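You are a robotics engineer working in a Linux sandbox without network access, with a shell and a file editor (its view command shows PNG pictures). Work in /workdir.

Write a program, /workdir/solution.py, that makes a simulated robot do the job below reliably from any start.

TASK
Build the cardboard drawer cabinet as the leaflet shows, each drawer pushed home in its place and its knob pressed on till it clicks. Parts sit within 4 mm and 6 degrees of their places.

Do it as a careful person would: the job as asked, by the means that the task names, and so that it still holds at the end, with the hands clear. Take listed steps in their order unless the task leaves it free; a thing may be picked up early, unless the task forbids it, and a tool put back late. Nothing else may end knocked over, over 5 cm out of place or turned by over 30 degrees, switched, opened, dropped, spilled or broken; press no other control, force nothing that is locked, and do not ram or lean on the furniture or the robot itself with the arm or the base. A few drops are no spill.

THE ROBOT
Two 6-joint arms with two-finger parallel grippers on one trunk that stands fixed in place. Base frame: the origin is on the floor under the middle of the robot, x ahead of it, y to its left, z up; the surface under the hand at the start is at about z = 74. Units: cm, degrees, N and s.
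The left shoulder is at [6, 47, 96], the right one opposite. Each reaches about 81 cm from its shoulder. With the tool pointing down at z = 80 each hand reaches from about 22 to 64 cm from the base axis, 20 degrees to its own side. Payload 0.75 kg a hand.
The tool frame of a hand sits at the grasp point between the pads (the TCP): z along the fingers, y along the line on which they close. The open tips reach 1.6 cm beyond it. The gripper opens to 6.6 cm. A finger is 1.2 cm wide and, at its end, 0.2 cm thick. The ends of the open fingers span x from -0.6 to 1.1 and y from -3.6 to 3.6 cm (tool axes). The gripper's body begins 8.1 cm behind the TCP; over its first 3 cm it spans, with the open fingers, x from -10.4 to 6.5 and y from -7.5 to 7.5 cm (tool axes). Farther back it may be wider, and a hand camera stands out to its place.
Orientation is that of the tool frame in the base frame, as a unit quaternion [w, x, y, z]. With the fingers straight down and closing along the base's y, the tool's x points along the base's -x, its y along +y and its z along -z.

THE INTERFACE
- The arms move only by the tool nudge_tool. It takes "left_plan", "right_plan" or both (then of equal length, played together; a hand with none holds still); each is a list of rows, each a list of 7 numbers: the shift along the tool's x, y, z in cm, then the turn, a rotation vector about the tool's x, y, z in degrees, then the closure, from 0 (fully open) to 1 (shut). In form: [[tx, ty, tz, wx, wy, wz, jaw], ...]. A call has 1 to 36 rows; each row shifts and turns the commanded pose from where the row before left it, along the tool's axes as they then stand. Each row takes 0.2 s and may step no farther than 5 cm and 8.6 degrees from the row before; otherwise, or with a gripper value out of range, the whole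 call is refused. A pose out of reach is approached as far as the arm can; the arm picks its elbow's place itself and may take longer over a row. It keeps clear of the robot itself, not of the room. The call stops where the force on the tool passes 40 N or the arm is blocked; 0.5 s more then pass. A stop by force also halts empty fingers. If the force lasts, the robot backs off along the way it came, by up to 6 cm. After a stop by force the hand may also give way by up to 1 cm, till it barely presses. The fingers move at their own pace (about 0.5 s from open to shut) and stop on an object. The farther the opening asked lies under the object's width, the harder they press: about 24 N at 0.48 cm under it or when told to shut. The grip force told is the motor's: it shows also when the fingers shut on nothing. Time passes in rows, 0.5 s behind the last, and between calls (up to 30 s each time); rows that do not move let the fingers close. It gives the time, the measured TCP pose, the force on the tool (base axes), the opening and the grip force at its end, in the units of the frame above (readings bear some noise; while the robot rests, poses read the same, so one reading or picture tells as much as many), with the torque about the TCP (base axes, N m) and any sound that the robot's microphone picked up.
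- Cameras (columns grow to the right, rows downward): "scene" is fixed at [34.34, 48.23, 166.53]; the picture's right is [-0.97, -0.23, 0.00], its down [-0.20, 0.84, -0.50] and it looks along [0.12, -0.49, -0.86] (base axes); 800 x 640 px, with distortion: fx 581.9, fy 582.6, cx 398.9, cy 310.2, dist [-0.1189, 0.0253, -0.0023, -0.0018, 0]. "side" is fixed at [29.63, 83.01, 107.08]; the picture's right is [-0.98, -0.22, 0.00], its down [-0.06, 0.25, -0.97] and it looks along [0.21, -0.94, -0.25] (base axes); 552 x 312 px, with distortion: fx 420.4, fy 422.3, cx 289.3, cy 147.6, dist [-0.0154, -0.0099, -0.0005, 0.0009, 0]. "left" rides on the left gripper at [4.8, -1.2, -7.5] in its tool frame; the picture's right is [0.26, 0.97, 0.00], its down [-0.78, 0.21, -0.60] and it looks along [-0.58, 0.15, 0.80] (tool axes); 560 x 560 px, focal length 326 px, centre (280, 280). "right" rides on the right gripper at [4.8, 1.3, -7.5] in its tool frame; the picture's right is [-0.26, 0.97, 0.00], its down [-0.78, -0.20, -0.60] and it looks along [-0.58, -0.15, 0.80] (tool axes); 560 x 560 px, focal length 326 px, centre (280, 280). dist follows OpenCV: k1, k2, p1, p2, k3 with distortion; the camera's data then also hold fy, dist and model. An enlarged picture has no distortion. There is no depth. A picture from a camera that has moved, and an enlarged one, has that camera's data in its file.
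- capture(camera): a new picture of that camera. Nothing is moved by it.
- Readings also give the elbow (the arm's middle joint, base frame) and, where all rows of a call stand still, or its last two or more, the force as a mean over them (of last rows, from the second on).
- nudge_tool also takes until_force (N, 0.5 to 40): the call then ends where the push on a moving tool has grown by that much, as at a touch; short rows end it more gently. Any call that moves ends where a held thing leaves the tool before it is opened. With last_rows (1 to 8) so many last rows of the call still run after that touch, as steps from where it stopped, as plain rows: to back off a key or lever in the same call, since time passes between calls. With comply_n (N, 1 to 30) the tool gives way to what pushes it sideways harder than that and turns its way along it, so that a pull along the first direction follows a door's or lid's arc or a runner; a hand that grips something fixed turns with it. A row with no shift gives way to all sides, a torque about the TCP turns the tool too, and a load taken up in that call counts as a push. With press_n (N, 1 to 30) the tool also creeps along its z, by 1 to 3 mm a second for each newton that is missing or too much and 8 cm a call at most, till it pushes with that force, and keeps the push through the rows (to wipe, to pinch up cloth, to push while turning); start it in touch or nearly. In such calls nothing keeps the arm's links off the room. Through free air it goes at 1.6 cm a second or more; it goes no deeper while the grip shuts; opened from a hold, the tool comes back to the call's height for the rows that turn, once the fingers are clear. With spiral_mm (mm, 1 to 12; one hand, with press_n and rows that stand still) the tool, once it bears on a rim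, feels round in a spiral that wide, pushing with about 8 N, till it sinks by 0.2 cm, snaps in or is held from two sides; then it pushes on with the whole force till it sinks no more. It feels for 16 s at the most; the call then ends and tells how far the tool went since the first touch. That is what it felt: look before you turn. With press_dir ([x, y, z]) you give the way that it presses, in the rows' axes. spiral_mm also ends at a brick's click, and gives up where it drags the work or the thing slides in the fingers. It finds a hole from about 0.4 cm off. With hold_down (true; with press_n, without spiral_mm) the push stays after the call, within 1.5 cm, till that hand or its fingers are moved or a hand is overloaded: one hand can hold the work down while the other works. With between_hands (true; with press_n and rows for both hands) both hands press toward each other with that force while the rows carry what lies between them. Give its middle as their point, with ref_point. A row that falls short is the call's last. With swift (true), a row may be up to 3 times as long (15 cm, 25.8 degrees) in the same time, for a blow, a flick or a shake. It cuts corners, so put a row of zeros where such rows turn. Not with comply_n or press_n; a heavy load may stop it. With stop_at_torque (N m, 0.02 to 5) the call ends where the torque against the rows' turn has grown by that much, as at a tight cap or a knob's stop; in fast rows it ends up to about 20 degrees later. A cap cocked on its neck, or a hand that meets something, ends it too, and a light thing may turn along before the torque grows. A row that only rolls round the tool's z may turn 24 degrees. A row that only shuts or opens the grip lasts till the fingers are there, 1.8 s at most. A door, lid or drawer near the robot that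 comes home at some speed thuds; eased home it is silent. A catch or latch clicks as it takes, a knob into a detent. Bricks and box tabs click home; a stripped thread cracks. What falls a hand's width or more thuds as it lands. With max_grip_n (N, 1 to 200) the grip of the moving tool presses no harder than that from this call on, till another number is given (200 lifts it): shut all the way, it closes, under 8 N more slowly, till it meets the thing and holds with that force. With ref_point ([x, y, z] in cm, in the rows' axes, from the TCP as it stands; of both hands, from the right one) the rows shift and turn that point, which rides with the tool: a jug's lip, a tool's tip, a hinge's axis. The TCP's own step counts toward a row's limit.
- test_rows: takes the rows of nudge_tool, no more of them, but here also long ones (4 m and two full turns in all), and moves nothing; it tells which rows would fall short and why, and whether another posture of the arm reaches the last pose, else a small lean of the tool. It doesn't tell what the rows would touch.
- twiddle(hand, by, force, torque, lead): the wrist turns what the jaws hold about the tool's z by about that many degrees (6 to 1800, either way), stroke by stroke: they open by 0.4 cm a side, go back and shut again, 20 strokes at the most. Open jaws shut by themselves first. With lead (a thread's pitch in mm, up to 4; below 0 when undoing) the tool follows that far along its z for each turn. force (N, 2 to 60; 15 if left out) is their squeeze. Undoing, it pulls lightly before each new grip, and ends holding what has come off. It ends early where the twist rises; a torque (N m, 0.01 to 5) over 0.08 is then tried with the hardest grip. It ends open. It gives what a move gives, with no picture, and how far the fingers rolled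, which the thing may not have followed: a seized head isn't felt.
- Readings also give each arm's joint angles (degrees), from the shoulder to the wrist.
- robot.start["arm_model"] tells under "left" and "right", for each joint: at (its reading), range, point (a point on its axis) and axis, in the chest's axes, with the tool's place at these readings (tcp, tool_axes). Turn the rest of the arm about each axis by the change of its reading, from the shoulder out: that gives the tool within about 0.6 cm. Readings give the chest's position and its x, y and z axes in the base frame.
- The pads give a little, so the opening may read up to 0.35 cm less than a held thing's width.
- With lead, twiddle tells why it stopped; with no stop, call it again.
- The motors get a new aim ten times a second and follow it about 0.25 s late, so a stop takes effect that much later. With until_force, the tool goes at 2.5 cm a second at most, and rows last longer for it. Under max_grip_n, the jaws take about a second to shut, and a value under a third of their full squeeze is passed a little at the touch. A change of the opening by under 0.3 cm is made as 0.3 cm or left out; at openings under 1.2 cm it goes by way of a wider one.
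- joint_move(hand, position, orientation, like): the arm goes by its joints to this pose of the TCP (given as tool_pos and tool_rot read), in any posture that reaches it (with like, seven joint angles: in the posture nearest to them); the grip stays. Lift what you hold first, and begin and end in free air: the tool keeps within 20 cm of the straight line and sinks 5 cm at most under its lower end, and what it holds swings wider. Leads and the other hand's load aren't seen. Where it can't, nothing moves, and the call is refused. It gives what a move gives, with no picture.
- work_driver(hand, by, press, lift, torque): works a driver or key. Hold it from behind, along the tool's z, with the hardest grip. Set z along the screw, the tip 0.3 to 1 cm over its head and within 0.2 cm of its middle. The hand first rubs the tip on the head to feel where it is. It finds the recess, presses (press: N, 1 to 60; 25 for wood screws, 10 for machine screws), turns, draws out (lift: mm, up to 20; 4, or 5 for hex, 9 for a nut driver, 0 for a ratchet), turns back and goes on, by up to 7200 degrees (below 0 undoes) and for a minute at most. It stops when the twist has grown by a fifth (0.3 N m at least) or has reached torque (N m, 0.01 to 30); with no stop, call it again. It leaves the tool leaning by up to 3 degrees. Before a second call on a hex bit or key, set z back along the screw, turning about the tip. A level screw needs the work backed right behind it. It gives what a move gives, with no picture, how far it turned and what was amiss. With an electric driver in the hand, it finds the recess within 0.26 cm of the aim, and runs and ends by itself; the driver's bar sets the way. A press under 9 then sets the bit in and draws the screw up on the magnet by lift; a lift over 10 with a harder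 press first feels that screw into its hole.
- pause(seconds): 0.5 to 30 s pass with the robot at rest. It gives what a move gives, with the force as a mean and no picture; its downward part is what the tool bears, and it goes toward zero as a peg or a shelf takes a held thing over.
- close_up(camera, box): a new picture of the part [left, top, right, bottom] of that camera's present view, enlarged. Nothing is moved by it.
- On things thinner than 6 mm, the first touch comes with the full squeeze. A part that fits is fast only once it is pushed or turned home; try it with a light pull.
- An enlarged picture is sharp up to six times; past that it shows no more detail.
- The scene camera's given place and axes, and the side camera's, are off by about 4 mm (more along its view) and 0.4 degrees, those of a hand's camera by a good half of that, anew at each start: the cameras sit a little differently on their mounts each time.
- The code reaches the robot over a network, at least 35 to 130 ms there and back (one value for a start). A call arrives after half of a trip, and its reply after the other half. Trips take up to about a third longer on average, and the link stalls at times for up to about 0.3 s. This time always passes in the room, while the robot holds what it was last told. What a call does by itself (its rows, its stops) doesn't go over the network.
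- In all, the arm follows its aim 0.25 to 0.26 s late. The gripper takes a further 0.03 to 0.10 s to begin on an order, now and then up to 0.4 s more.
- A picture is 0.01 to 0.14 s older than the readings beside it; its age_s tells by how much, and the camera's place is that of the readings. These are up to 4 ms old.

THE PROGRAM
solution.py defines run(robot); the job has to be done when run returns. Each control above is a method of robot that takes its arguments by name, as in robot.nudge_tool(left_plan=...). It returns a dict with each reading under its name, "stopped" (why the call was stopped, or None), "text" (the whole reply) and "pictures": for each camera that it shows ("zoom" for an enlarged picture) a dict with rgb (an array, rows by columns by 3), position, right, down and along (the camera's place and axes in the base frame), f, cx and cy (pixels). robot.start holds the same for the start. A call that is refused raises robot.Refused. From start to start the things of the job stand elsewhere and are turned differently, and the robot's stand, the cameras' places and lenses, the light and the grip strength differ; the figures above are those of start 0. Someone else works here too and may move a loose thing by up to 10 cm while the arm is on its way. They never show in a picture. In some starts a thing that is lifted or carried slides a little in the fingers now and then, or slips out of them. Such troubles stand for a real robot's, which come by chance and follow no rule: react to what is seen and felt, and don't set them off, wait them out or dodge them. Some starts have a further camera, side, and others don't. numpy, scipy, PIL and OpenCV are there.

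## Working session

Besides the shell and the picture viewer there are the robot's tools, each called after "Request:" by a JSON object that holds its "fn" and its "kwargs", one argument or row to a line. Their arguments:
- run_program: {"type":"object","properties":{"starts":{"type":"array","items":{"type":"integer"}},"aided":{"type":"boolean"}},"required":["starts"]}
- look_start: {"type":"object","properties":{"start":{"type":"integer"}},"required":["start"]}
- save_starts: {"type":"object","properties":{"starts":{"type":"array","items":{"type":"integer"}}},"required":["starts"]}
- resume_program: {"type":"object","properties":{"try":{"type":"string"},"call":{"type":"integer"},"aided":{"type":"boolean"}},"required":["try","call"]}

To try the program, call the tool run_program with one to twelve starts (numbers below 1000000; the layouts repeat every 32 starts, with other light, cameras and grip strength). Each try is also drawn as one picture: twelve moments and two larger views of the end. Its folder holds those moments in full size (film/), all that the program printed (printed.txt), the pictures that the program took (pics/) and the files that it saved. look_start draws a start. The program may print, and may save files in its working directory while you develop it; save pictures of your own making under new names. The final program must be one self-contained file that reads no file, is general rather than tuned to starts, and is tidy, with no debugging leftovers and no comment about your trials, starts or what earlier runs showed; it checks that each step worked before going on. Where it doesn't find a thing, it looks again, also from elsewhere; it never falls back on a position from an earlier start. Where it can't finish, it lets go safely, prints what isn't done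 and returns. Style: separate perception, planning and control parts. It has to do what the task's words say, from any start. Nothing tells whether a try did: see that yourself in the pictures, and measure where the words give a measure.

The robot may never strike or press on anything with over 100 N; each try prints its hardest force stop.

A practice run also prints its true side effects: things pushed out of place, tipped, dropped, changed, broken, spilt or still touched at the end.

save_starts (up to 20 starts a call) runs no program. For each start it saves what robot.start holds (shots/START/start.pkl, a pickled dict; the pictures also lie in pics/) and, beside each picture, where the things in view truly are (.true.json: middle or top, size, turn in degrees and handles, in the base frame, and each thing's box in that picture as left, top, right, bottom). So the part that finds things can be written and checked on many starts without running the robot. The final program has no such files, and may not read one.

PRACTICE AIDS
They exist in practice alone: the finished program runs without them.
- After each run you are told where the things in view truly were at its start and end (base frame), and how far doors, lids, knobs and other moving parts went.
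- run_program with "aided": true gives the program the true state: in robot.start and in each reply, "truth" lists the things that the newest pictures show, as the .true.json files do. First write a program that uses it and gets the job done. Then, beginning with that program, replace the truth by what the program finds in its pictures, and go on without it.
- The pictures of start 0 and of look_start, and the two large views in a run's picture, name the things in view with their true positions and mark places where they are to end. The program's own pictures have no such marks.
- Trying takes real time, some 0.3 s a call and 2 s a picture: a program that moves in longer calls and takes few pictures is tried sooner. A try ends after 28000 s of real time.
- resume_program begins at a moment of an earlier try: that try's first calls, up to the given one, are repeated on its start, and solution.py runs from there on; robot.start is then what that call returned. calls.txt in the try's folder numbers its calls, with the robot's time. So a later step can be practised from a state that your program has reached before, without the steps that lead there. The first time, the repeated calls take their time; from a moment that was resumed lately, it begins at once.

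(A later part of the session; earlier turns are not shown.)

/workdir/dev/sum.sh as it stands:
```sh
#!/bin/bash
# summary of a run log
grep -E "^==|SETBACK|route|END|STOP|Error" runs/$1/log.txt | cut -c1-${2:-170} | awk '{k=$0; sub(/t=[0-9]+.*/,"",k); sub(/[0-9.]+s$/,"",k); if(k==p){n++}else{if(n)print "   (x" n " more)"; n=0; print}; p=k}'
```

```bash
cd /workdir; for r in 017_start0 017_start5 017_start12 017_start14; do echo "#### $r"; dev/sum.sh $r 150; done; cat hooks.py | head -150
```

```text
#### 017_start0
== find parts t=0 call=0 real=0
== set out plinth t=79 call=33 real=247
  route NONE 0.1s
   (x49 more)
  route pick l w1.49 tilt30 c0.8 | put down l w1.49 tilt29 c0.3,r w1.49 tilt10 c0.1[41. -8. 74.] | fit r w1.49 tilt9 c0.4 0.2s
  route pick l w1.49 tilt30 c0.8 | put down l w1.49 tilt30 c0.3,r w1.49 tilt20 c0.2[41. -0. 74.] | fit r w1.49 tilt19 c0.6 0.2s
   (x2 more)
  route put down l w1.49 tilt28 c0.4,r w1.49 tilt19 c0.2[41. -0. 74.] | fit r w1.49 tilt19 c0.6 0.1s
   t=127 left STOP stopped in row 3 (left hand): the force on the tool passed its limit at 40 N (the readings are from after the stop); the commanded 
!! SETBACK the left arm was stopped: stopped in row 3 (left hand): the force on the tool passed its limit at 40 N (the readings are from after the sto
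== set out plinth t=127 call=47 real=294
  route put down l w1.49 tilt28 c0.4,r w1.49 tilt10 c0.1[41. -8. 74.] | fit r w1.49 tilt9 c0.4 0.1s
  route put down l w1.49 tilt28 c0.4,r w1.49 tilt19 c0.2[41. -0. 74.] | fit r w1.49 tilt19 c0.6 0.1s
   (x1 more)
  route put down l w1.49 tilt28 c0.4,r w1.49 tilt10 c0.1[41. -8. 74.] | fit r w1.49 tilt9 c0.4 0.1s
  route put down l w1.49 tilt28 c0.4,r w1.49 tilt19 c0.2[41. -0. 74.] | fit r w1.49 tilt20 c0.4 0.1s
  route put down l w1.49 tilt28 c0.3,r w1.49 tilt30 c0.4[41. -0. 74.] | fit r w1.49 tilt29 c1.0 0.1s
  route put down l w1.49 tilt28 c0.4,r w1.49 tilt10 c0.1[41. -8. 74.] | fit r w1.49 tilt10 c0.2 0.1s
  route put down l w1.49 tilt28 c0.4,r w1.49 tilt19 c0.2[41. -0. 74.] | fit r w1.49 tilt19 c0.3 0.0s
  route put down l w1.49 tilt28 c0.4,r w1.49 tilt19 c0.2[41. -0. 74.] | fit r w1.49 tilt19 c0.6 0.1s
  route NONE 0.7s
  route put down l w1.49 tilt28 c0.3,r w1.49 tilt19 c0.2[41. -8. 74.] | fit r w1.49 tilt20 c0.7 0.1s
   t=131 left STOP stopped in row 5 (left hand): the force on the tool passed its limit at 40 N (the readings are from after the stop); the commanded 
!! SETBACK the left arm was stopped: stopped in row 5 (left hand): the force on the tool passed its limit at 40 N (the readings are from after the sto
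== set out plinth t=131 call=48 real=302
  route put down l w1.49 tilt28 c0.4,r w1.49 tilt10 c0.1[41. -8. 74.] | fit r w1.49 tilt9 c0.4 0.1s
  route put down l w1.49 tilt28 c0.4,r w1.49 tilt19 c0.2[41. -0. 74.] | fit r w1.49 tilt19 c0.6 0.1s
   (x1 more)
  route put down l w1.49 tilt28 c0.4,r w1.49 tilt10 c0.1[41. -8. 74.] | fit r w1.49 tilt9 c0.4 0.1s
  route put down l w1.49 tilt28 c0.4,r w1.49 tilt19 c0.2[41. -0. 74.] | fit r w1.49 tilt20 c0.4 0.1s
  route put down l w1.49 tilt28 c0.3,r w1.49 tilt30 c0.4[41. -0. 74.] | fit r w1.49 tilt29 c1.0 0.1s
  route put down l w1.49 tilt28 c0.4,r w1.49 tilt10 c0.1[41. -8. 74.] | fit r w1.49 tilt10 c0.2 0.1s
  route put down l w1.49 tilt28 c0.4,r w1.49 tilt19 c0.2[41. -0. 74.] | fit r w1.49 tilt19 c0.3 0.0s
  route put down l w1.49 tilt28 c0.4,r w1.49 tilt19 c0.2[41. -0. 74.] | fit r w1.49 tilt19 c0.6 0.1s
  route NONE 0.7s
  route put down l w1.49 tilt28 c0.3,r w1.49 tilt30 c0.4[41. -0. 74.] | fit r w1.49 tilt29 c0.5 0.1s
   t=135 left STOP stopped in row 5 (left hand): the force on the tool passed its limit at 40 N (the readings are from after the stop); the commanded 
!! SETBACK the left arm was stopped: stopped in row 5 (left hand): the force on the tool passed its limit at 40 N (the readings are from after the sto
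== set out plinth t=135 call=49 real=311
  route put down l w1.49 tilt28 c0.4,r w1.49 tilt10 c0.1[41. -8. 74.] | fit r w1.49 tilt9 c0.4 0.1s
  route put down l w1.49 tilt28 c0.4,r w1.49 tilt19 c0.2[41. -0. 74.] | fit r w1.49 tilt19 c0.6 0.1s
   (x1 more)
  route put down l w1.49 tilt28 c0.4,r w1.49 tilt10 c0.1[41. -8. 74.] | fit r w1.49 tilt9 c0.4 0.1s
  route put down l w1.49 tilt28 c0.4,r w1.49 tilt19 c0.2[41. -0. 74.] | fit r w1.49 tilt20 c0.4 0.1s
  route put down l w1.49 tilt28 c0.3,r w1.49 tilt30 c0.4[41. -0. 74.] | fit r w1.49 tilt29 c1.0 0.1s
  route put down l w1.49 tilt28 c0.4,r w1.49 tilt10 c0.1[41. -8. 74.] | fit r w1.49 tilt10 c0.2 0.1s
  route put down l w1.49 tilt28 c0.4,r w1.49 tilt19 c0.2[41. -0. 74.] | fit r w1.49 tilt19 c0.3 0.0s
  route put down l w1.49 tilt28 c0.4,r w1.49 tilt19 c0.2[41. -0. 74.] | fit r w1.49 tilt19 c0.6 0.1s
  route NONE 0.9s
  route put down l w1.49 tilt28 c0.3,r w1.49 tilt30 c0.4[41. -0. 74.] | fit r w1.49 tilt30 c0.6 0.1s
   t=140 left STOP stopped in row 5 (left hand): the force on the tool passed its limit at 40 N (the readings are from after the stop); the commanded 
!! SETBACK the left arm was stopped: stopped in row 5 (left hand): the force on the tool passed its limit at 40 N (the readings are from after the sto
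== set out plinth t=140 call=50 real=321
  route put down l w1.49 tilt28 c0.4,r w1.49 tilt10 c0.1[41. -8. 74.] | fit r w1.49 tilt9 c0.4 0.1s
  route put down l w1.49 tilt28 c0.4,r w1.49 tilt19 c0.2[41. -0. 74.] | fit r w1.49 tilt19 c0.6 0.1s
   (x1 more)
  route put down l w1.49 tilt28 c0.4,r w1.49 tilt10 c0.1[41. -8. 74.] | fit r w1.49 tilt9 c0.4 0.1s
  route put down l w1.49 tilt28 c0.4,r w1.49 tilt19 c0.2[41. -0. 74.] | fit r w1.49 tilt20 c0.4 0.1s
  route put down l w1.49 tilt28 c0.3,r w1.49 tilt30 c0.4[41. -0. 74.] | fit r w1.49 tilt29 c1.0 0.1s
  route put down l w1.49 tilt28 c0.4,r w1.49 tilt10 c0.1[41. -8. 74.] | fit r w1.49 tilt10 c0.2 0.1s
  route put down l w1.49 tilt28 c0.4,r w1.49 tilt19 c0.2[41. -0. 74.] | fit r w1.49 tilt19 c0.3 0.0s
  route put down l w1.49 tilt28 c0.4,r w1.49 tilt19 c0.2[41. -0. 74.] | fit r w1.49 tilt19 c0.6 0.1s
  route NONE 0.7s
  route put down l w1.49 tilt28 c0.3,r w1.49 tilt40 c0.7[41. -0. 74.] | fit r w1.49 tilt40 c0.8 0.2s
  route pick r w1.49 tilt40 c0.7 | fit r w1.49 tilt40 c0.8 0.1s
  route fit r w1.49 tilt39 c0.8 0.0s
== back t=198 call=86 real=411
  route pick l w0.60 tilt45 c1.6 | fit l w0.60 tilt44 c1.5 0.1s
  route fit l w0.60 tilt45 c1.5 0.0s
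== lower wall 1 t=242 call=134 real=492
  route pick l w0.60 tilt31 c0.4 | fit l w0.60 tilt30 c0.4 0.2s
   (x1 more)
  route fit l w0.60 tilt32 c0.4 0.1s
== lower wall 2 t=277 call=164 real=553
  route pick l w0.60 tilt30 c0.4 | fit l w0.60 tilt30 c1.0 0.2s
   (x1 more)
  route fit l w0.60 tilt30 c1.0 0.1s
== lower wall 3 t=310 call=193 real=611
  route pick l w0.60 tilt15 c0.1 | hand over l w0.60 tilt90 c0.4F,r w0.60 tilt90 c0.4[44. -6. 93.] | fit r w0.60 tilt15 c0.1 0.3s
   (x1 more)
  route hand over l w0.60 tilt90 c0.4F,r w0.60 tilt90 c0.4[44. -6. 93.] | fit r w0.60 tilt15 c0.1 0.1s
  route fit r w0.60 tilt15 c0.1 0.1s
== deck t=367 call=244 real=714
  route pick r w1.49 tilt15 c0.2 | hand over r w1.49 tilt15 c0.1,l w1.49 tilt45 c0.1[36. -7. 92.] | fit l w1.49 tilt45 c4.0 0.2s
  route hand over r w1.49 tilt15 c0.1,l w1.49 tilt45 c0.1[36. -7. 92.] | fit l w1.49 tilt45 c4.0 0.2s
  route fit l w1.49 tilt44 c4.0 0.1s
== upper wall 1 t=436 call=303 real=859
  route pick l w0.60 tilt15 c0.1 | fit l w0.60 tilt14 c0.1 0.2s
   (x1 more)
  route fit l w0.60 tilt15 c0.1 0.1s
== upper wall 2 t=466 call=334 real=928
  route pick l w0.60 tilt30 c0.5 | fit l w0.60 tilt29 c0.3 0.2s
   (x1 more)
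  route fit l w0.60 tilt30 c0.3 0.1s
== upper wall 3 t=510 call=373 real=1021
  route pick l w0.60 tilt60 c1.9F | fit l w0.60 tilt59 c2.0 0.2s
   (x1 more)
    stroke = self.carry(thing, lambda: self.planner.route_to_place(thing, place, self.shunned))
END t=514 calls=374 real=1025
#### 017_start5
== find parts t=0 call=0 real=0
== set out plinth t=81 call=35 real=247
  route pick r w1.49 tilt0 c0.7 | fit r w1.49 tilt0 c1.3 0.0s
   (x1 more)
  route pick r w1.49 tilt0 c0.8 | fit r w1.49 tilt0 c0.2 0.0s
  route NONE 0.0s
  route pick r w1.49 tilt0 c0.8 | fit r w1.49 tilt0 c0.2 0.0s
  route pick r w1.49 tilt0 c0.8 | fit r w1.49 tilt0 c0.3 0.0s
  route pick r w1.49 tilt0 c0.8 | fit r w1.49 tilt0 c0.8 0.0s
  route NONE 0.0s
  route pick r w1.49 tilt0 c0.8 | fit r w1.49 tilt0 c1.0 0.0s
  route pick r w1.49 tilt0 c0.7 | fit r w1.49 tilt0 c0.7 0.0s
   (x1 more)
  route fit r w1.49 tilt0 c0.7 0.0s
== back t=151 call=64 real=325
  route pick l w0.60 tilt15 c0.2 | hand over l w0.60 tilt75 c0.2F,r w0.60 tilt75 c0.2[36. -6. 93.] | fit r w0.60 tilt14 c0.1 0.2s
  route hand over l w0.60 tilt73 c0.2F,r w0.60 tilt75 c0.2[36. -6. 93.] | fit r w0.60 tilt14 c0.1 0.1s
  route fit r w0.60 tilt15 c0.1 0.0s
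== lower wall 1 t=246 call=142 real=500
  route pick l w0.60 tilt30 c0.4 | fit l w0.60 tilt30 c0.4 0.2s
   (x1 more)
  route fit l w0.60 tilt32 c0.3 0.1s
== lower wall 2 t=282 call=175 real=563
  route pick l w0.60 tilt44 c1.5 | fit l w0.60 tilt45 c1.5 0.2s
   (x1 more)
  route fit l w0.60 tilt44 c1.5 0.1s
== lower wall 3 t=329 call=219 real=647
  route pick l w0.60 tilt15 c0.1 | hand over l w0.60 tilt79 c0.4,r w0.60 tilt79 c0.4F[44.  6. 93.] | fit r w0.60 tilt15 c0.1 0.4s
   (x1 more)
  route hand over l w0.60 tilt79 c0.4,r w0.60 tilt79 c0.4F[44.  6. 93.] | fit r w0.60 tilt15 c0.1 0.1s
  route fit r w0.60 tilt15 c0.1 0.1s
== deck t=390 call=269 real=747
  route pick r w1.49 tilt0 c0.0 | fit r w1.49 tilt0 c0.2 0.1s
  route fit r w1.49 tilt0 c0.2 0.1s
!! SETBACK the deck is not to be seen in the right hand t=414 call=289
== deck t=414 call=289 real=808
  route fit r w1.49 tilt0 c3.2 0.1s
!! SETBACK the deck is not to be seen in the right hand t=418 call=298
== deck t=418 call=298 real=828
  route put down r w1.49 tilt0 c0.1,r w1.49 tilt0 c0.1[35. -5. 75.] | fit r w1.49 tilt0 c0.0 0.1s
  route pick r w1.49 tilt0 c0.1 | fit r w1.49 tilt0 c0.0 0.1s
    stroke = self.carry(thing, lambda: self.planner.route_to_place(thing, place, self.shunned))
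END t=456 calls=315 real=896
#### 017_start12
== find parts t=0 call=0 real=0
== set out plinth t=84 call=33 real=257
  route NONE 0.0s
   (x2 more)
  route pick l w1.49 tilt40 c0.7 | fit l w1.49 tilt40 c1.2 0.0s
  route pick l w1.49 tilt40 c0.7 | fit l w1.49 tilt39 c1.4 0.0s
  route NONE 0.0s
   (x3 more)
  route pick l w1.49 tilt40 c0.7 | fit l w1.49 tilt39 c1.1 0.0s
  route pick l w1.49 tilt40 c0.7 | fit l w1.49 tilt40 c1.2 0.0s
  route fit l w1.49 tilt40 c1.2 0.0s
== back t=142 call=53 real=315
  route pick l w0.60 tilt45 c1.6 | fit l w0.60 tilt44 c1.6 0.1s
  route fit l w0.60 tilt45 c1.6 0.1s
!! SETBACK the back does not go in t=224 call=134
== back t=224 call=134 real=465
  route fit l w0.60 tilt46 c4.6 0.0s
!! SETBACK the back does not go in t=268 call=185
== back t=268 call=185 real=550
  route hand over l w0.60 tilt47 c0.1,r w0.60 tilt45 c0.1[36. -6. 93.] | fit r w0.60 tilt45 c0.8 0.1s
  route fit r w0.60 tilt45 c0.8 0.0s
!! SETBACK the back does not go in t=346 call=254
== back t=346 call=254 real=694
  route fit r w0.60 tilt44 c3.8 0.0s
END t=388 calls=303 real=772
#### 017_start14
== find parts t=0 call=0 real=0
== set out plinth t=81 call=31 real=252
  route pick r w1.49 tilt19 c0.2 | fit r w1.49 tilt19 c0.2 0.0s
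   (x1 more)
  route pick r w1.49 tilt29 c0.3 | fit r w1.49 tilt29 c0.5 0.0s
   (x2 more)
  route pick r w1.49 tilt19 c0.2 | fit r w1.49 tilt19 c0.2 0.0s
  route pick r w1.49 tilt19 c0.2 | fit r w1.49 tilt20 c0.2 0.0s
   (x2 more)
  route pick r w1.49 tilt29 c0.3 | fit r w1.49 tilt29 c1.0 0.0s
  route pick r w1.49 tilt29 c0.3 | fit r w1.49 tilt29 c0.5 0.0s
  route fit r w1.49 tilt29 c0.5 0.0s
== back t=136 call=52 real=308
  route pick l w0.60 tilt44 c1.4 | fit l w0.60 tilt44 c1.6 0.1s
  route fit l w0.60 tilt45 c1.6 0.1s
== lower wall 1 t=178 call=92 real=377
  route pick l w0.60 tilt15 c0.1 | fit l w0.60 tilt15 c0.1 0.2s
   (x1 more)
  route fit l w0.60 tilt16 c0.1 0.1s
== lower wall 2 t=219 call=129 real=453
  route pick l w0.60 tilt30 c0.5 | fit l w0.60 tilt29 c1.1 0.2s
   (x1 more)
  route fit l w0.60 tilt31 c0.9 0.1s
== lower wall 3 t=282 call=192 real=568
  route pick l w0.60 tilt14 c0.1 | hand over l w0.60 tilt75 c0.3F,r w0.60 tilt74 c0.3[36. -6. 93.] | fit r w0.60 tilt14 c0.1 0.3s
   (x1 more)
  route hand over l w0.60 tilt76 c0.3F,r w0.60 tilt74 c0.3[36. -6. 93.] | fit r w0.60 tilt14 c0.1 0.1s
  route fit r w0.60 tilt15 c0.1 0.1s
== deck t=355 call=249 real=693
  route pick r w1.49 tilt15 c0.3 | fit r w1.49 tilt14 c0.1 0.1s
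  route fit r w1.49 tilt15 c0.1 0.1s
== upper wall 1 t=394 call=281 real=760
  route pick l w0.60 tilt15 c0.1 | fit l w0.60 tilt14 c0.1 0.2s
   (x1 more)
  route fit l w0.60 tilt15 c0.1 0.1s
== upper wall 2 t=438 call=318 real=851
  route pick l w0.60 tilt30 c0.5 | fit l w0.60 tilt29 c0.3 0.2s
   (x1 more)
  route fit l w0.60 tilt31 c0.4 0.1s
== upper wall 3 t=481 call=354 real=941
  route pick l w0.60 tilt44 c1.6F | fit l w0.60 tilt44 c1.7 0.2s
   (x1 more)
  route fit l w0.60 tilt45 c1.8 0.1s
== upper wall 4 t=520 call=390 real=1026
  route pick l w0.60 tilt15 c0.1 | hand over l w0.60 tilt75 c0.3F,r w0.60 tilt74 c0.3[36. -6. 93.] | fit r w0.60 tilt14 c0.1 0.2s
  route hand over l w0.60 tilt74 c0.3F,r w0.60 tilt74 c0.3[36. -6. 93.] | fit r w0.60 tilt14 c0.1 0.1s
  route fit r w0.60 tilt15 c0.1 0.1s
== roof t=582 call=439 real=1116
  route pick l w1.34 tilt39 c0.5 | fit l w1.34 tilt39 c0.7 0.1s
  route fit l w1.34 tilt39 c0.7 0.0s
== blue drawer t=628 call=480 real=1185
  route pick r w0.48 tilt30 c0.5 | fit r w0.48 tilt59 c0.8 0.3s
  route fit r w0.48 tilt58 c0.8 0.2s
== push blue drawer home t=678 call=516 real=1276
== green drawer t=711 call=545 real=1333
  route pick r w0.48 tilt30 c0.9 | fit r w0.48 tilt60 c0.9 0.3s
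  route fit r w0.48 tilt60 c0.9 0.2s
== push green drawer home t=766 call=584 real=1433
== red drawer t=791 call=606 real=1474
  route pick r w0.48 tilt15 c0.1 | fit r w0.48 tilt74 c0.8 0.5s
  route fit r w0.48 tilt74 c0.8 0.4s
   t=874 right STOP stopped in row 5 (right hand): the force on the tool passed its limit at 40 N (the readings are from after the stop); the commande
!! SETBACK the right arm was stopped: stopped in row 5 (right hand): the force on the tool passed its limit at 40 N (the readings are from after the s
== red drawer t=874 call=669 real=1647
  route hand over r w0.48 tilt41 c0.1,l w0.25 tilt77 c0.1F[35. -9. 95.] | hand over l w0.25 tilt30 c0.2,r w0.48 tilt64 c0.2[ 37. -10.  93.] | fit r w0
    stroke = self.carry(thing, lambda: self.planner.route_to_place(thing, place, self.shunned))
END t=874 calls=669 real=1657cat: hooks.py: No such file or directory
```

```bash
cd /workdir; cat solution.py; cat dev/hooks.py; cat src/f_kinematics.py
```

```text
import sys
sys.path.insert(0,'/workdir/dev'); sys.path.insert(0,'/workdir/src')
import l_job as M, hooks
def run(robot):
    hooks.run(M,robot)
"""development only: logging, overlays, checkpoints"""
import sys,pickle,time,os,traceback,builtins
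sys.path.insert(0,'/workdir/src'); sys.path.insert(0,'/workdir/dev')
import numpy as np, cv2
np.set_printoptions(linewidth=200,suppress=True,precision=2)
LOG=None
class Done(Exception): pass
S={'n':0,'truth':None,'t':0,'calls':0}
def log(*a):
    print(*a,file=LOG or sys.stdout,flush=True)
def overlay(M,view,items,name,scale=1.3):
    im=np.clip(view.rgb*view.gains,0,255)[:,:,::-1]; im=(255*(im/255.)**.7).astype(np.uint8)
    scale=scale if view.size[0]<700 else 1
    im=cv2.resize(im,None,fx=scale,fy=scale,interpolation=cv2.INTER_CUBIC)
    for k,(o,col) in enumerate(items):
        for p in (o+.5)*scale-.5: cv2.circle(im,(int(p[0]*16),int(p[1]*16)),12,col,-1,cv2.LINE_AA,4)
    cv2.imwrite(name,im,[cv2.IMWRITE_JPEG_QUALITY,88])
def registry(M,robot):
    R={'robot':robot}
    for k in [M.PLINTH,M.DECK,M.ROOF,M.KNOB,M.WALL,M.BACK,*M.DRAWERS.values()]:
        R[k.name]=k; R[k.name+'/shape']=k.shape
    for p in M.LEAFLET: R['place/'+p.name]=p
    return R
def save(M,robot,obj,name):
    ids={id(v):k for k,v in registry(M,robot).items()}
    class P(pickle.Pickler):
        def persistent_id(s,o): return ids.get(id(o))
        def reducer_override(s,o):
            if isinstance(o,M.View):
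                d=dict(o.__dict__); d['levels']=[]; d.pop('pic',None); d.pop('items',None)
                if not S.get('images'): d['rgb']=None
                return object.__new__,(M.View,),d
            return NotImplemented
    with open(name,'wb') as f: P(f).dump(obj)
def load(M,robot,name):
    R=registry(M,robot)
    class U(pickle.Unpickler):
        def persistent_load(s,k): return R[k]
    with open(name,'rb') as f: return U(f).load()
def describe(route):
    if route is None: return 'NONE'
    def g(s):
        T=s.hand.arm.kinematics.tool(s.angles[1]); return '%s w%.2f tilt%d c%.1f%s'%(s.hand.side[0],s.grasp.width,np.degrees(np.arccos(-T[2,2])),s.cost,'F' if s.angles[1,4]<0 else '')
    return ' | '.join(st.action+' '+','.join(g(s) for s in st.strokes)+(str(st.strokes[0].part[:3,3].round()) if st.action in('hand over','put down') else '') for st in route)
def truth_report(M):
    tr=S['truth'] or []; pl=[t for t in tr if 'plinth' in t['name']]
    if not pl: return
    B=M.flat_pose(*pl[0]['centre'][:2],74,pl[0]['yaw']); out=[]
    for t in tr:
        p=M.apply(M.inverse(B),t['centre'])
        if t is not pl[0] and abs(p[0])<11.5 and abs(p[1])<9: out.append('%s%s y%.0f t%.0f'%(t['name'].replace('cabinet ','').replace(' drawer','').split()[-1],p.round(1),(t['yaw']-pl[0]['yaw']+90)%180-90,t['tilt']))
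    log('  TRUTH plinth',pl[0]['centre'],pl[0]['yaw'],'; '.join(out))
def install(M,robot):
    global LOG
    LOG=open('log.txt','a'); os.makedirs('o',exist_ok=True); S['truth']=robot.start.get('truth'); S['t0']=time.time()
    shoot,sight,accept,send,settle=M.Eyes.shoot,M.Eyes.sight,M.Eyes.accept,M.Arm.send,M.Arm.settle
    for nm in ('capture','close_up','nudge_tool','pause','twiddle','test_rows','joint_move'):
        def wrap(f):
            def g(**k):
                r=f(**k); S['calls']+=1
                if r.get('pictures'): S['truth']=r.get('truth'); S['pic']=list(r['pictures'].values())[0]
                return r
            return g
        setattr(robot,nm,wrap(getattr(robot,nm)))
    def shoot2(self,camera,*a,**k):
        v=shoot(self,camera,*a,**k)
        if v is not None: S['n']+=1; v.n=S['n']; v.items=[]; v.pic=S['pic']; v.call=S['calls']; overlay(M,v,[],'o/%03d.jpg'%v.n)
        return v
    def sight2(self,view,thing,*a,**k):
        T0,sl=self.world.belief.relative(self.world.cameras[view.camera],thing); D=self.world.belief.doubt(sl)
        t=time.time(); s=sight(self,view,thing,*a,**k); d=M.step_between(T0@M.pose(thing.shape.middle),s.fit.pose@M.pose(thing.shape.middle))
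        name=thing.place.name if thing.place else thing.kind.name
        if s.in_view or not thing.loose: log('   #%d %s %s%s%s s%.2f n%d c%.2f'%(view.n,view.camera,name,'(held)' if isinstance(thing.parent,M.Hand) else '',' wide' if a and a[0] is not None else '',s.fit.support,s.fit.count,s.colour),'ok' if s.found else 'NO' if s.in_view else '--',d[:3],(d[3:]/M.DEG).round(1))
        if s.in_view:
            bl=M.in_the_way(thing.shape,T0,self.blockers(view,thing))
            view.items.append((M.outline_of(view,thing.shape,s.fit.pose,bl,count=1000,spacing=4).pixels,(255,0,255) if s.found else (0,0,255)))
            overlay(M,view,view.items,'o/%03d.jpg'%view.n)
            if S.get('keep'): pickle.dump(dict(pic=view.pic,camera=view.camera,gains=view.gains,pose=view.pose,solids=[x.__dict__ for x in thing.shape.solids],T=T0,D=D,bl=[([x.__dict__ for x in b.solids],T) for b,T in bl],name=name),open('o/%03d_%s.pkl'%(view.n,name.replace(' ','_')),'wb'))
        return s
    def accept2(self,*a,**k):
        s=accept(self,*a,**k)
        if s>25: log('      surprise %.0f'%s)
        return s
    def send2(self,poses,**k):
        q0=self.q; r=send(self,poses,**k); S['t']=r['time_s']
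        if S.get('q') is not None: print(S['calls'],self.side,'err0',(q0-S['q'])/M.DEG,'err',(self.q-S['q'])/M.DEG,'cmd',(self.command-S['q'])/M.DEG,'sense',self.sense.round(),file=open('settle.txt','a'))
        extra=[l for l in r['text'].split('\n') if l and not l.startswith(('time_s','left_','right_','left joints','right joints','chest'))]
        if r['stopped'] or extra: log('   t=%.0f'%r['time_s'],self.side,'STOP' if r['stopped'] else '',r['stopped'] or '',' | '.join(extra)[:300])
        return r
    def settle2(self,q,within,W,*a,**k):
        S['q']=q; c=S['calls']; m0=np.linalg.norm(W@self.kinematics.jacobian(q)@(q-self.q)); m=settle(self,q,within,W,*a,**k)
        S['q']=None; log('    settle %.2f -> %.2f in %d'%(m0,m,S['calls']-c)); return m
    M.Eyes.shoot,M.Eyes.sight,M.Eyes.accept,M.Arm.send,M.Arm.settle=shoot2,sight2,accept2,send2,settle2
    def trace(cls,name,after=None,indent=' '):
        f=getattr(cls,name,None)
        if f is None: return
        def g(self,*a,**k):
            log('%s%s'%(indent,name),*[x.name if hasattr(x,'name') else x.side if hasattr(x,'side') else x.kind.name if hasattr(x,'kind') else '' for x in a],'t=%.0f call=%d real=%.0f'%(S['t'],S['calls'],time.time()-S['t0']))
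            r=f(self,*a,**k)
            if after: after(self,r,*a)
            return r
        setattr(cls,name,g)
    for n in ('pick','hand_over','put_down','fit','tell_direction','push_home','straighten','holding_down','set_aside'): trace(M.Skills,n)
    trace(M.Skills,'post_watcher',lambda s,r,*a:log('    watcher',r,s.world.cameras[r[0]].pose[:3,3].round()),'  ')
    for n in ('hunt','visit','calibrate','find_cabinet'): trace(M.Scout,n)
    trace(M.Skills,'close_on',lambda s,r,h,t,g:log('    shut %.2f of %.2f off'%(h.arm.opening,g.width),(t.local@g.pose)[:3,3]),'  ')
    trace(M.Skills,'inspect',lambda s,r,t,*a:log('    built at',t.local[:3,3]),'  ')
    measure=M.Eyes.measure
    def measure2(self,views,thing,leeway):
        S['m']=S.get('m',0)+1
        if views: save(M,robot,(self,views,thing,leeway),'m/%03d_%s_%d.pkl'%(views[0].n,thing.kind.name.replace(' ','_'),S['m']))
        return measure(self,views,thing,leeway)
    M.Eyes.measure=measure2; os.makedirs('m',exist_ok=True)
    route=M.Planner.route
    def route2(self,*a,**k):
        t=time.time(); r=route(self,*a,**k); log('  route',describe(r),'%.1fs'%(time.time()-t)); return r
    M.Planner.route=route2
    adopt=M.Eyes.adopt
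    def adopt2(self,kind,T,cov,margin,views):
        log('  found',kind.name,M.apply(T,kind.shape.middle).round(1),'margin %.0f'%margin); return adopt(self,kind,T,cov,margin,views)
    M.Eyes.adopt=adopt2
    init=M.Setback.__init__
    def init2(self,*a): log('!! SETBACK',*a,'t=%.0f call=%d'%(S['t'],S['calls'])); init(self,*a)
    M.Setback.__init__=init2
    attempt=M.Job.attempt
    def attempt2(self,name,action):
        short=name.replace('fit the ','').replace(' the ',' ')
        if short in S.get('stop',()) or self.tries[name]>=S['patience']: raise Done
        log('==',short,'t=%.0f call=%d real=%.0f'%(S['t'],S['calls'],time.time()-S['t0']))
        save(M,robot,(self,S['calls'],S['n']),'ck_%s_%d.pkl'%(short.replace(' ','_'),S['calls']))
        try: return attempt(self,name,action)
        finally:
            truth_report(M); log('  BELIEF',' '.join('%s%s'%(t.place.name.replace(' drawer',''),M.offset_of(t)) for t in self.world.built() if not t.firm))
    M.Job.attempt=attempt2
    bear=M.Arm.bear
    def bear2(self,q,tq):
        r=bear(self,q,tq); log('    bear',self.side,'lead',(tq/M.STIFFNESS/M.DEG).round(1),'moved',M.apply(self.read,M.FINGERTIP)-M.apply(self.kinematics.tool(q),M.FINGERTIP),'turned',(M.step_between(self.kinematics.tool(q),self.read)[3:]/M.DEG).round(1),'F',r[self.side+'_ft_force']); return r
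    M.Arm.bear=bear2
    advance=M.Skills.advance
    def advance2(self,ins,*p):
        S['adv',ins.place.name]=S.get(('adv',ins.place.name),0)+1
        if S['adv',ins.place.name]>S['advances']: raise Done
        log('   advance from',(M.inverse(ins.host.pose)@ins.thing.pose-ins.stroke.part)@np.append(ins.front,1),'call=%d'%S['calls']); advance(self,ins,*p)
        log('   advanced to',(M.inverse(ins.host.pose)@ins.thing.pose-ins.stroke.part)@np.append(ins.front,1),'turn',(M.step_between(ins.stroke.part,M.inverse(ins.host.pose)@ins.thing.pose)[3:]/M.DEG).round(1),'short %.2f'%ins.short_of(ins.release))
    M.Skills.advance=advance2
    return S
def run(M,robot,resume=None,stop=(),keep=False,then=None,patience=6,advances=16):
    install(M,robot); S['patience']=patience; S['advances']=advances; S['stop']=stop; S['keep']=keep
    try:
        if resume:
            job,S['calls'],S['n']=load(M,robot,resume)
            if then: return then(job)
            job.work(); job.wind_up()
        else: M.run(robot)
    except Done: pass
    except Exception: log(traceback.format_exc()); print(traceback.format_exc()[-600:])
    log('END t=%.0f calls=%d real=%.0f'%(S['t'],S['calls'],time.time()-S['t0']))
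from b_parts import *  # dev

# =============================================================================
# The arms' kinematics
# Joint angles (radians) count alike for both arms: waist, shoulder, elbow,
# forearm roll, wrist pitch, wrist roll.
# =============================================================================

UPPER_ARM, UPPER_BEND, FOREARM, HAND_LENGTH = 30.594, 11.31 * DEG, 30.0, 19.95
JOINT_LOW = np.array([-120, -95, 24, -168, -100, -170]) * DEG
JOINT_HIGH = np.array([120, 68, 170, 168, 110, 170]) * DEG
TOOL_IN_WRIST = np.array([[0, 0, 1], [0, 1, 0], [-1, 0, 0.0]])


def about(axis, angles):
    """Rotation matrices about the x (0), y (1) or z (2) axis."""
    c, s = np.cos(angles), np.sin(angles)
    i, j = (axis + 1) % 3, (axis + 2) % 3
    R = np.zeros((*np.shape(angles), 3, 3))
    R[..., axis, axis], R[..., i, i], R[..., j, j], R[..., i, j], R[..., j, i] = 1, c, c, -s, s
    return R


class Kinematics:
    def __init__(self, side, start):
        self.shoulder = np.array(start["chest position"]) + start["arm_model"][side]["point"][1]
        self.signs = np.array([-1, 1, 1, -1, 1, -1]) if side == "left" else np.ones(6)

    def from_reading(self, angles):
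        return np.delete(angles, 2) * self.signs * DEG

    def chain(self, q):
        """The tool's pose, and a point on each joint's axis with that axis."""
        q = np.asarray(q, float)
        waist = about(2, q[..., 0])
        lean = q[..., 1] + UPPER_BEND
        elbow = self.shoulder + UPPER_ARM * (waist[..., 0] * np.sin(lean)[..., None] + Z * np.cos(lean)[..., None])
        fore = waist @ about(1, q[..., 1] + q[..., 2] - math.pi / 2)
        wrist = elbow + FOREARM * fore[..., 0]
        rolled = fore @ about(0, q[..., 3])
        pitched = rolled @ about(1, q[..., 4])
        T = np.zeros((*q.shape[:-1], 4, 4))
        T[..., :3, :3], T[..., :3, 3], T[..., 3, 3] = pitched @ about(0, q[..., 5]) @ TOOL_IN_WRIST, wrist + HAND_LENGTH * pitched[..., 0], 1
        base = np.broadcast_to(self.shoulder, elbow.shape)
        points = np.stack([base, base, elbow, wrist, wrist, wrist], axis=-2)
        axes = np.stack([waist[..., 2], waist[..., 1], waist[..., 1], fore[..., 0], rolled[..., 1], pitched[..., 0]], axis=-2)
        return T, points, axes

    def tool(self, q):
        return self.chain(q)[0]

    def jacobian(self, q):
        """How each joint steps the tool along the tool's own axes."""
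        T, points, axes = self.chain(q)
        return np.vstack([(np.cross(axes, T[:3, 3] - points) @ T[:3, :3]).T, (axes @ T[:3, :3]).T])

    def solve(self, T, flipped=False):
        """Joint angles for tool poses, with the wrist bent down or (flipped) up; nan out of reach."""
        wrist = T[..., :3, 3] - HAND_LENGTH * T[..., :3, 2] - self.shoulder
        out, span = np.hypot(wrist[..., 0], wrist[..., 1]), np.linalg.norm(wrist, axis=-1)
        with np.errstate(invalid="ignore"):
            bend = np.arccos((span**2 - UPPER_ARM**2 - FOREARM**2) / (2 * UPPER_ARM * FOREARM))
        lean = np.arctan2(out, wrist[..., 2]) - np.arctan2(FOREARM * np.sin(bend), UPPER_ARM + FOREARM * np.cos(bend))
        waist = np.arctan2(wrist[..., 1], wrist[..., 0])
        fore = about(2, waist) @ about(1, lean + bend - math.pi / 2)
        W = np.swapaxes(fore, -1, -2) @ T[..., :3, :3] @ TOOL_IN_WRIST.T
        s = np.where(flipped, -1.0, 1.0)
        roll, spin = np.arctan2(s * W[..., 1, 0], -s * W[..., 2, 0]), np.arctan2(s * W[..., 0, 1], s * W[..., 0, 2])
        return np.stack([waist, lean - UPPER_BEND, bend + UPPER_BEND, roll, s * np.arccos(W[..., 0, 0].clip(-1, 1)), spin], axis=-1)

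    def nearest(self, T, like):
        """The solution for one pose that lies nearest to the given angles."""
        both = np.array([self.solve(T), self.solve(T, True)])
        both = like + (both - like + math.pi) % (2 * math.pi) - math.pi
        return both[np.argmin(np.nan_to_num(np.abs(both - like).sum(1), nan=99))]

    def refine(self, q, T, elbow):
        """The angles near the coarsely read q that agree best with the read tool pose and elbow."""
        tool, points, axes = self.chain(q)
        swing = np.cross(axes, points[2] - points).T * [1, 1, 0, 0, 0, 0]
        weights = np.array([1, 1, 1, 30, 30, 30, 0, 0, 0] if elbow is None else [1, 1, 1, 8, 8, 8, 0.2, 0.2, 0.2])
        J = np.vstack([self.jacobian(q), swing]) * weights[:, None]
        miss = np.concatenate([step_between(tool, T), np.zeros(3) if elbow is None else elbow - points[2]]) * weights
        return q + np.linalg.solve(J.T @ J + (1 if elbow is None else 16) * np.eye(6), J.T @ miss)

    def bodies(self, q, opening):
        """The shapes of the arm, each with its pose; the hand comes first."""
        T, points, axes = self.chain(q)
        links = [(LINK_SHAPE, frame(a, b - a, axes[1])) for a, b in (points[1:3], points[2:4])]
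        return [(hand_shape(round(opening, 1)), T), *links, (CAMERA_SHAPE, T)]
```

```bash
cd /workdir; tail -30 runs/017_start0/log.txt | cut -c1-220; tail -4 runs/017_start0/calls.txt | cut -c1-1500
```

```text
    self.skills.pick(thing, *strokes)
    ~~~~~~~~~~~~~~~~^^^^^^^^^^^^^^^^^
  File "/workdir/dev/hooks.py", line 99, in g
    r=f(self,*a,**k)
  File "/workdir/src/k_skills.py", line 51, in pick
    self.motion.go(hand, stroke.angles[0], grasp.opening)
    ~~~~~~~~~~~~~~^^^^^^^^^^^^^^^^^^^^^^^^^^^^^^^^^^^^^^^
  File "/workdir/src/i_motion.py", line 47, in go
    if (taken and other.load is None) or not self.try_to_go(hand, angles, opening):
                                             ~~~~~~~~~~~~~~^^^^^^^^^^^^^^^^^^^^^^^
  File "/workdir/src/i_motion.py", line 36, in try_to_go
    hand.arm.follow([q - hand.parent.offsets for q in path], 0.6 if hand.load is not None and hand.load.kind is PLINTH else 1.0)
    ~~~~~~~~~~~~~~~^^^^^^^^^^^^^^^^^^^^^^^^^^^^^^^^^^^^^^^^^^^^^^^^^^^^^^^^^^^^^^^^^^^^^^^^^^^^^^^^^^^^^^^^^^^^^^^^^^^^^^^^^^^^^
  File "/workdir/src/h_control.py", line 116, in follow
    reply = self.send(list(self.kinematics.tool(commands + commands[-1:] * rest)), **options)
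  File "/workdir/dev/hooks.py", line 85, in send2
    q0=self.q; r=send(self,poses,**k); S['t']=r['time_s']
                 ~~~~^^^^^^^^^^^^^^^^
  File "/workdir/src/h_control.py", line 83, in send
    reply = self.robot.nudge_tool(**{self.side + "_plan": rows}, **options)
  File "/workdir/dev/hooks.py", line 60, in g
    r=f(**k); S['calls']+=1
           ~~~~~~~~~~~~^^
Refused: row 5 steps farther than a row can; nothing moved

END t=514 calls=374 real=1025
371 509.9 s capture
372 509.9 s close_up
373 510.0 s close_up
374 514.1 s nudge_tool
```

```bash
cd /workdir; sed -n 1,110p src/a_geometry.py; cat dev/fake.py | head -60; ls runs/017_start0/*.pkl
```

```text
import collections
import contextlib
import functools
import heapq
import itertools
import math
from dataclasses import dataclass, field, replace

import cv2
import numpy as np
from scipy import ndimage
from scipy.sparse import csgraph
from scipy.spatial import cKDTree
from scipy.spatial.transform import Rotation

# =============================================================================
# Geometry: poses are 4 x 4 matrices, lengths are in cm
# =============================================================================

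X, Y, Z = np.eye(3)
DEG = math.pi / 180


def unit(v):
    v = np.asarray(v, float)
    return v / np.maximum(np.linalg.norm(v, axis=-1, keepdims=True), 1e-12)


def pose(position=(0, 0, 0), rotation=None):
    T = np.eye(4)
    T[:3, 3] = position
    if rotation is not None:
        T[:3, :3] = rotation
    return T


def shift(x=0.0, y=0.0, z=0.0):
    return pose((x, y, z))


def rotation(vector):
    return cv2.Rodrigues(np.asarray(vector, float))[0]


def rotation_vector(R):
    return Rotation.from_matrix(R[..., :3, :3]).as_rotvec()


def turn(axis, degrees):
    return pose(rotation=rotation(np.asarray(axis, float) * degrees * DEG))


def inverse(T):
    out = np.zeros_like(T)
    out[..., :3, :3] = np.swapaxes(T[..., :3, :3], -1, -2)
    out[..., :3, 3] = -np.einsum("...ji,...j->...i", T[..., :3, :3], T[..., :3, 3])
    out[..., 3, 3] = 1
    return out


def apply(T, points):
    return np.asarray(points, float) @ T[:3, :3].T + T[:3, 3]


def moved(T, step):
    """T after a small step (shift, rotation vector) along its own axes."""
    return T @ pose(step[:3], rotation(step[3:]))


def step_between(A, B):
    """The step along A's axes that leads to B."""
    D = inverse(A) @ B
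    return np.concatenate([D[..., :3, 3], rotation_vector(D)], axis=-1)


def gap_between(A, B):
    """Distance (cm) and angle (degrees) between two poses."""
    step = step_between(A, B)
    return np.linalg.norm(step[:3]), np.linalg.norm(step[3:]) / DEG


def blend(A, B, share):
    return moved(A, share * step_between(A, B))


def lifted(T, vector):
    """T shifted along the world's axes."""
    return pose(vector) @ T


def heading(vector):
    return math.degrees(math.atan2(vector[1], vector[0]))


def direction(degrees):
    return np.array([math.cos(degrees * DEG), math.sin(degrees * DEG), 0.0])


def flat_pose(x, y, z, yaw):
    return shift(x, y, z) @ turn(Z, yaw)


def frame(position, z_axis, y_axis):
    z_axis = unit(z_axis)
    x_axis = unit(np.cross(y_axis, z_axis))
    return pose(position, np.column_stack([x_axis, np.cross(z_axis, x_axis), z_axis]))


def cross_matrix(v):
    return np.array([[0, -v[2], v[1]], [v[2], 0, -v[0]], [-v[1], v[0], 0.0]])
"""offline world from truth"""
import sys,pickle,json,time
sys.path.insert(0,'/workdir/src')
from h_control import *
np.set_printoptions(linewidth=200,suppress=True,precision=2)
class FakeRobot:
    def __init__(s,start): s.start=start
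def truth_pose(t):
    n=t['name']; T=flat_pose(*t['centre'],t['yaw'])
    if 'plinth' in n: return PLINTH,T@shift(z=-1.7)
    if 'wall' in n: return WALL,T
    if 'back' in n: return BACK,T@turn(Z,90)
    if 'deck' in n: return DECK,T@shift(0,-DECK_SHIFT,-.5)
    if 'roof' in n: return ROOF,T@shift(z=-1)
    k=DRAWERS[n.split()[1]]
    if t['tilt']>45: return k,flat_pose(*t['centre'][:2],t['foot_top_z'][0],t['yaw'])@k.rests[1]
    return k,T@shift(z=3.8)@turn(X,-90)
def world_of(s):
    st=pickle.load(open(f'/workdir/shots/{s}/start.pkl','rb')); tr=json.load(open(f'/workdir/shots/{s}/pics/000_scene.true.json'))['things']
    r=FakeRobot(st); arms={h:Arm(r,h) for h in('left','right')}; w=World(arms,st)
    for t in tr: w.add(*truth_pose(t),spread(.1,1))
    w.table=Table()
    w.table.take([View(st['pictures'][c],c,[]) for c in st['pictures']])
    return w,st
def describe(route):
    if route is None: return 'NONE'
    def g(s):
        T=s.hand.arm.kinematics.tool(s.angles[1]); return '%s w%.2f tilt%d c%.1f%s'%(s.hand.side[0],s.grasp.width,np.degrees(np.arccos(-T[2,2])),s.cost,'F' if s.angles[1,4]<0 else '')
    return ' | '.join(st.action+' '+','.join(g(s) for s in st.strokes)+(str(apply(st.strokes[0].part,[0,0,0]).round()) if st.action in('hand over','put down') else '') for st in route)
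if __name__=='__main__':
    w,st=world_of(int(sys.argv[1])); P=Planner(w); S=flat_pose(41,-7.5,74,230+90)
    w.table.bare[30:110,130:170]=True
    for y in (-24,-30,-36,-42,-48): w.add(KNOB,shift(30,y,74.6),spread(.1,1))
    t=time.time(); print('plinth',describe(P.route_to_rest(w.plinth,S)),'%.1fs'%(time.time()-t)); w.plinth.local=S
    for pl in LEAFLET:
        th=[x for x in w.things if x.kind is pl.kind and x.loose][-1]
        t=time.time(); r=P.route_to_place(th,pl); print(pl.name,describe(r),'%.1fs'%(time.time()-t))
        th.reset(w.plinth,pl.pose,spread(.1,1)); th.place=pl
runs/017_start0/ck_back_86.pkl
runs/017_start0/ck_deck_244.pkl
runs/017_start0/ck_find_parts_0.pkl
runs/017_start0/ck_lower_wall_1_134.pkl
runs/017_start0/ck_lower_wall_2_164.pkl
runs/017_start0/ck_lower_wall_3_193.pkl
runs/017_start0/ck_set_out_plinth_33.pkl
runs/017_start0/ck_set_out_plinth_47.pkl
runs/017_start0/ck_set_out_plinth_48.pkl
runs/017_start0/ck_set_out_plinth_49.pkl
runs/017_start0/ck_set_out_plinth_50.pkl
runs/017_start0/ck_upper_wall_1_303.pkl
runs/017_start0/ck_upper_wall_2_334.pkl
runs/017_start0/ck_upper_wall_3_373.pkl
```

```bash
cd /workdir; for r in 017_start0 017_start5 017_start14; do echo "### $r"; grep -n -B8 "^Traceback" runs/$r/log.txt | cut -c1-200 | grep -v "#"; grep -A60 "^Traceback" runs/$r/log.txt | grep "File" | grep src | awk '{print $2,$4,$6}' | tr '\n' ' '; echo; tail -3 runs/$r/calls.txt; done; grep -n "def path" -A48 src/g_planner.py
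```

```text
### 017_start0
1009-  BELIEF deck[-0.01 -0.03 -0.02] back[ 0.    0.09 -0.03]
1010-== upper wall 3 t=510 call=373 real=1021
1011-  route pick l w0.60 tilt60 c1.9F | fit l w0.60 tilt59 c2.0 0.2s
1012-  route pick l w0.60 tilt60 c1.9F | fit l w0.60 tilt59 c2.0 0.2s
1013- pick wall  t=510 call=373 real=1021
1014-   t=514 left   left hand out of reach, approached as far as the arm can: row 9 (row 9: the arm can't take that pose from this posture; short by 1.9 cm and 3.0 degrees) | stops so far: 4, the har
1015-  TRUTH plinth [50.4, -2.3, 75.7] -90.0 wall[-3.2 -0.7 11. ] y1 t0; wall[-9.6 -0.8 11. ] y1 t0; wall[ 9.6 -0.5  4.8] y0 t180; wall[ 0.  -0.6  4.8] y0 t0; wall[-9.6 -0.5  4.8] y0 t0; back[0.  4.5 
1016-  BELIEF deck[-0.01 -0.03 -0.02] back[ 0.    0.09 -0.03]
1017:Traceback (most recent call last):
"/workdir/src/l_job.py", 139, run "/workdir/src/l_job.py", 113, work "/workdir/src/l_job.py", 121, attempt "/workdir/src/l_job.py", 85, fill "/workdir/src/l_job.py", 45, carry "/workdir/src/k_skills.py", 51, pick "/workdir/src/i_motion.py", 47, go "/workdir/src/i_motion.py", 36, try_to_go "/workdir/src/h_control.py", 116, follow "/workdir/src/h_control.py", 83, send 
372 509.9 s close_up
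373 510.0 s close_up
374 514.1 s nudge_tool
### 017_start5
641-  route pick r w1.49 tilt0 c0.1 | fit r w1.49 tilt0 c0.0 0.1s
642- pick deck  t=448 call=314 real=886
643-  TRUTH plinth [50.2, -8.5, 75.7] -108.0 wall[ 9.6 -0.5  4.8] y0 t180; wall[ 0.1 -0.5  4.8] y1 t0; wall[-9.5 -0.6  4.8] y0 t0; back[-0.1  4.5  7.9] y0 t180
644-  BELIEF back[-0.03  0.08 -0.07]
645:Traceback (most recent call last):
"/workdir/src/l_job.py", 139, run "/workdir/src/l_job.py", 113, work "/workdir/src/l_job.py", 121, attempt "/workdir/src/l_job.py", 85, fill "/workdir/src/l_job.py", 45, carry "/workdir/src/k_skills.py", 51, pick "/workdir/src/i_motion.py", 47, go "/workdir/src/i_motion.py", 36, try_to_go "/workdir/src/h_control.py", 116, follow "/workdir/src/h_control.py", 83, send 
313 447.7 s capture
314 447.7 s close_up
315 455.6 s nudge_tool
### 017_start14
1785-!! SETBACK the right arm was stopped: stopped in row 5 (right hand): the force on the tool passed its limit at 40 N (the readings are from after the stop); the commanded pose is now the measured 
1786-  TRUTH plinth [52.0, -1.2, 75.7] -100.0 wall[ 9.7  0.1 11. ] y0 t178; wall[ 3.3  0.2 11. ] y0 t1; wall[-3.1  0.2 11. ] y0 t1; wall[-9.4  0.2 11. ] y0 t2; wall[ 9.6 -0.4  4.8] y0 t180; wall[ 0.1 
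1787-  BELIEF deck[0.01 0.67 0.03] green[-0.11 -0.06  0.13] back[ 0.01  0.61 -0.02] roof[0.22 1.26 0.02] blue[ 0.04 -0.14  0.09]
1788-== red drawer t=874 call=669 real=1647
1789-  route hand over r w0.48 tilt41 c0.1,l w0.25 tilt77 c0.1F[35. -9. 95.] | hand over l w0.25 tilt30 c0.2,r w0.48 tilt64 c0.2[ 37. -10.  93.] | fit r w0.48 tilt64 c0.9 4.4s
1790- hand_over red drawer   t=874 call=669 real=1651
1791-  TRUTH plinth [52.0, -1.2, 75.7] -100.0 wall[ 9.7  0.1 11. ] y0 t178; wall[ 3.3  0.2 11. ] y0 t1; wall[-3.1  0.2 11. ] y0 t1; wall[-9.4  0.2 11. ] y0 t2; wall[ 9.6 -0.4  4.8] y0 t180; wall[ 0.1 
1792-  BELIEF deck[0.01 0.67 0.03] green[-0.11 -0.06  0.13] back[ 0.01  0.61 -0.02] roof[0.22 1.26 0.02] blue[ 0.04 -0.14  0.09]
1793:Traceback (most recent call last):
"/workdir/src/l_job.py", 139, run "/workdir/src/l_job.py", 113, work "/workdir/src/l_job.py", 121, attempt "/workdir/src/l_job.py", 85, fill "/workdir/src/l_job.py", 47, carry "/workdir/src/k_skills.py", 76, hand_over "/workdir/src/i_motion.py", 47, go "/workdir/src/i_motion.py", 36, try_to_go "/workdir/src/h_control.py", 116, follow "/workdir/src/h_control.py", 83, send 
667 871.7 s nudge_tool
668 872.7 s nudge_tool
669 874.2 s nudge_tool
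260:    def path(self, hand, goal, opening=None):
261-        """A path from where the hand is, with what it holds, past everything else."""
262-        other = self.other(hand)
263-        room = Room(self.world.obstacles([hand.load]) + other.bodies(), self.world.table)
264-        load = () if hand.load is None else apply(hand.load.local, hand.load.kind.points)
265-        return find_path(hand, room, hand.angles, goal, hand.arm.opening if opening is None else opening, load)
266-
267-    def parking(self, hand):
268-        """A posture that leaves the table to the other arm and to the cameras."""
269-        outward = 1 if hand.side == "left" else -1
270-        return np.array([10 * outward + 15 * (outward < 0), -38, 116, 0, 82, 0]) * DEG
271-
272-    def easiest(self, hand, angles, costs, room, opening):
273-        """The least costly of the postures that is free, or None."""
274-        load = () if hand.load is None else apply(hand.load.local, hand.load.kind.points)
275-        costs = costs + 0.3 * np.nan_to_num(np.abs(angles - hand.angles).max(1))
276-        for i in np.argsort(costs)[: min(np.isfinite(costs).sum(), 600)]:
277-            if room.clearance(arm_balls(hand, angles[i], opening, load))[0] > TRAVEL_MARGIN - 0.1:
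278-                return angles[i]
279-        return None
280-
281-    def facing(self, hand, target, eyes):
282-        """Postures and their strain, eye by eye, in which the hand's camera sees the target above the fingers."""
283-        cameras = [frame(eye, target - eye, -Z + 0.01 * X) @ turn(Z, roll) @ turn(X, -17) for eye in eyes for roll in range(0, 360, 20)]
284-        angles, costs = postures(hand, (np.array(cameras) @ inverse(self.world.mounts[hand.side]))[:, None])
285-        return angles[:, 0], costs.reshape(len(eyes), -1)
286-
287-    def viewpoint(self, hand, target, distance, azimuths=range(0, 360, 30), elevations=(50, 65, 80)):
288-        angles, costs = self.facing(hand, target, eyes_round(target, distance, azimuths, elevations))
289-        return self.easiest(hand, angles, costs.ravel(), Room(self.world.obstacles(), self.world.table), FULL_OPENING)
290-
291-    def watching(self, hand, stroke, thing, T):
292-        """A free posture from which the hand sees much of a part at T while the other hand makes its stroke; None if there is none."""
293-        working = [stroke.hand.arm.kinematics.bodies(q, stroke.grasp.opening) for q in stroke.angles]
294-        obstacles, target = self.world.obstacles([thing]), apply(T, thing.shape.middle)
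295-        camera = self.world.cameras[hand.side].pose
296-        eyes = np.vstack([*(eyes_round(target, near + 0.9 * thing.shape.radius, range(0, 360, 20), (18, 32, 48)) for near in (17, 24)), camera[:3, 3]])
297-        angles, costs = self.facing(hand, target, eyes)
298-        ahead = apply(inverse(camera @ turn(X, 17)), target)
299-        angles[-1], costs[-1] = hand.angles, np.inf
300-        if unit(ahead)[2] > math.cos(16 * DEG) and ahead[2] < 36:
301-            costs[-1, -1] = -0.3
302-        shown = np.array([np.isfinite(row).any() and share_shown(thing.shape, T, eye, obstacles + working[-2]) for eye, row in zip(eyes, costs)], float)
303-        shown /= np.linalg.norm(eyes - target, axis=1)
304-        costs += np.where(shown > 0, -5 * np.sqrt(shown / max(shown.max(), 1e-9)), np.inf)[:, None]
305-        room = Room(obstacles + [body for bodies in working for body in bodies] + [(thing.shape, shift(z=6) @ T)], self.world.table, margin=1.0)
306-        return self.easiest(hand, angles, costs.ravel(), room, FULL_OPENING)
307-
308-    def holding(self, hand, roof, stroke, point):
```

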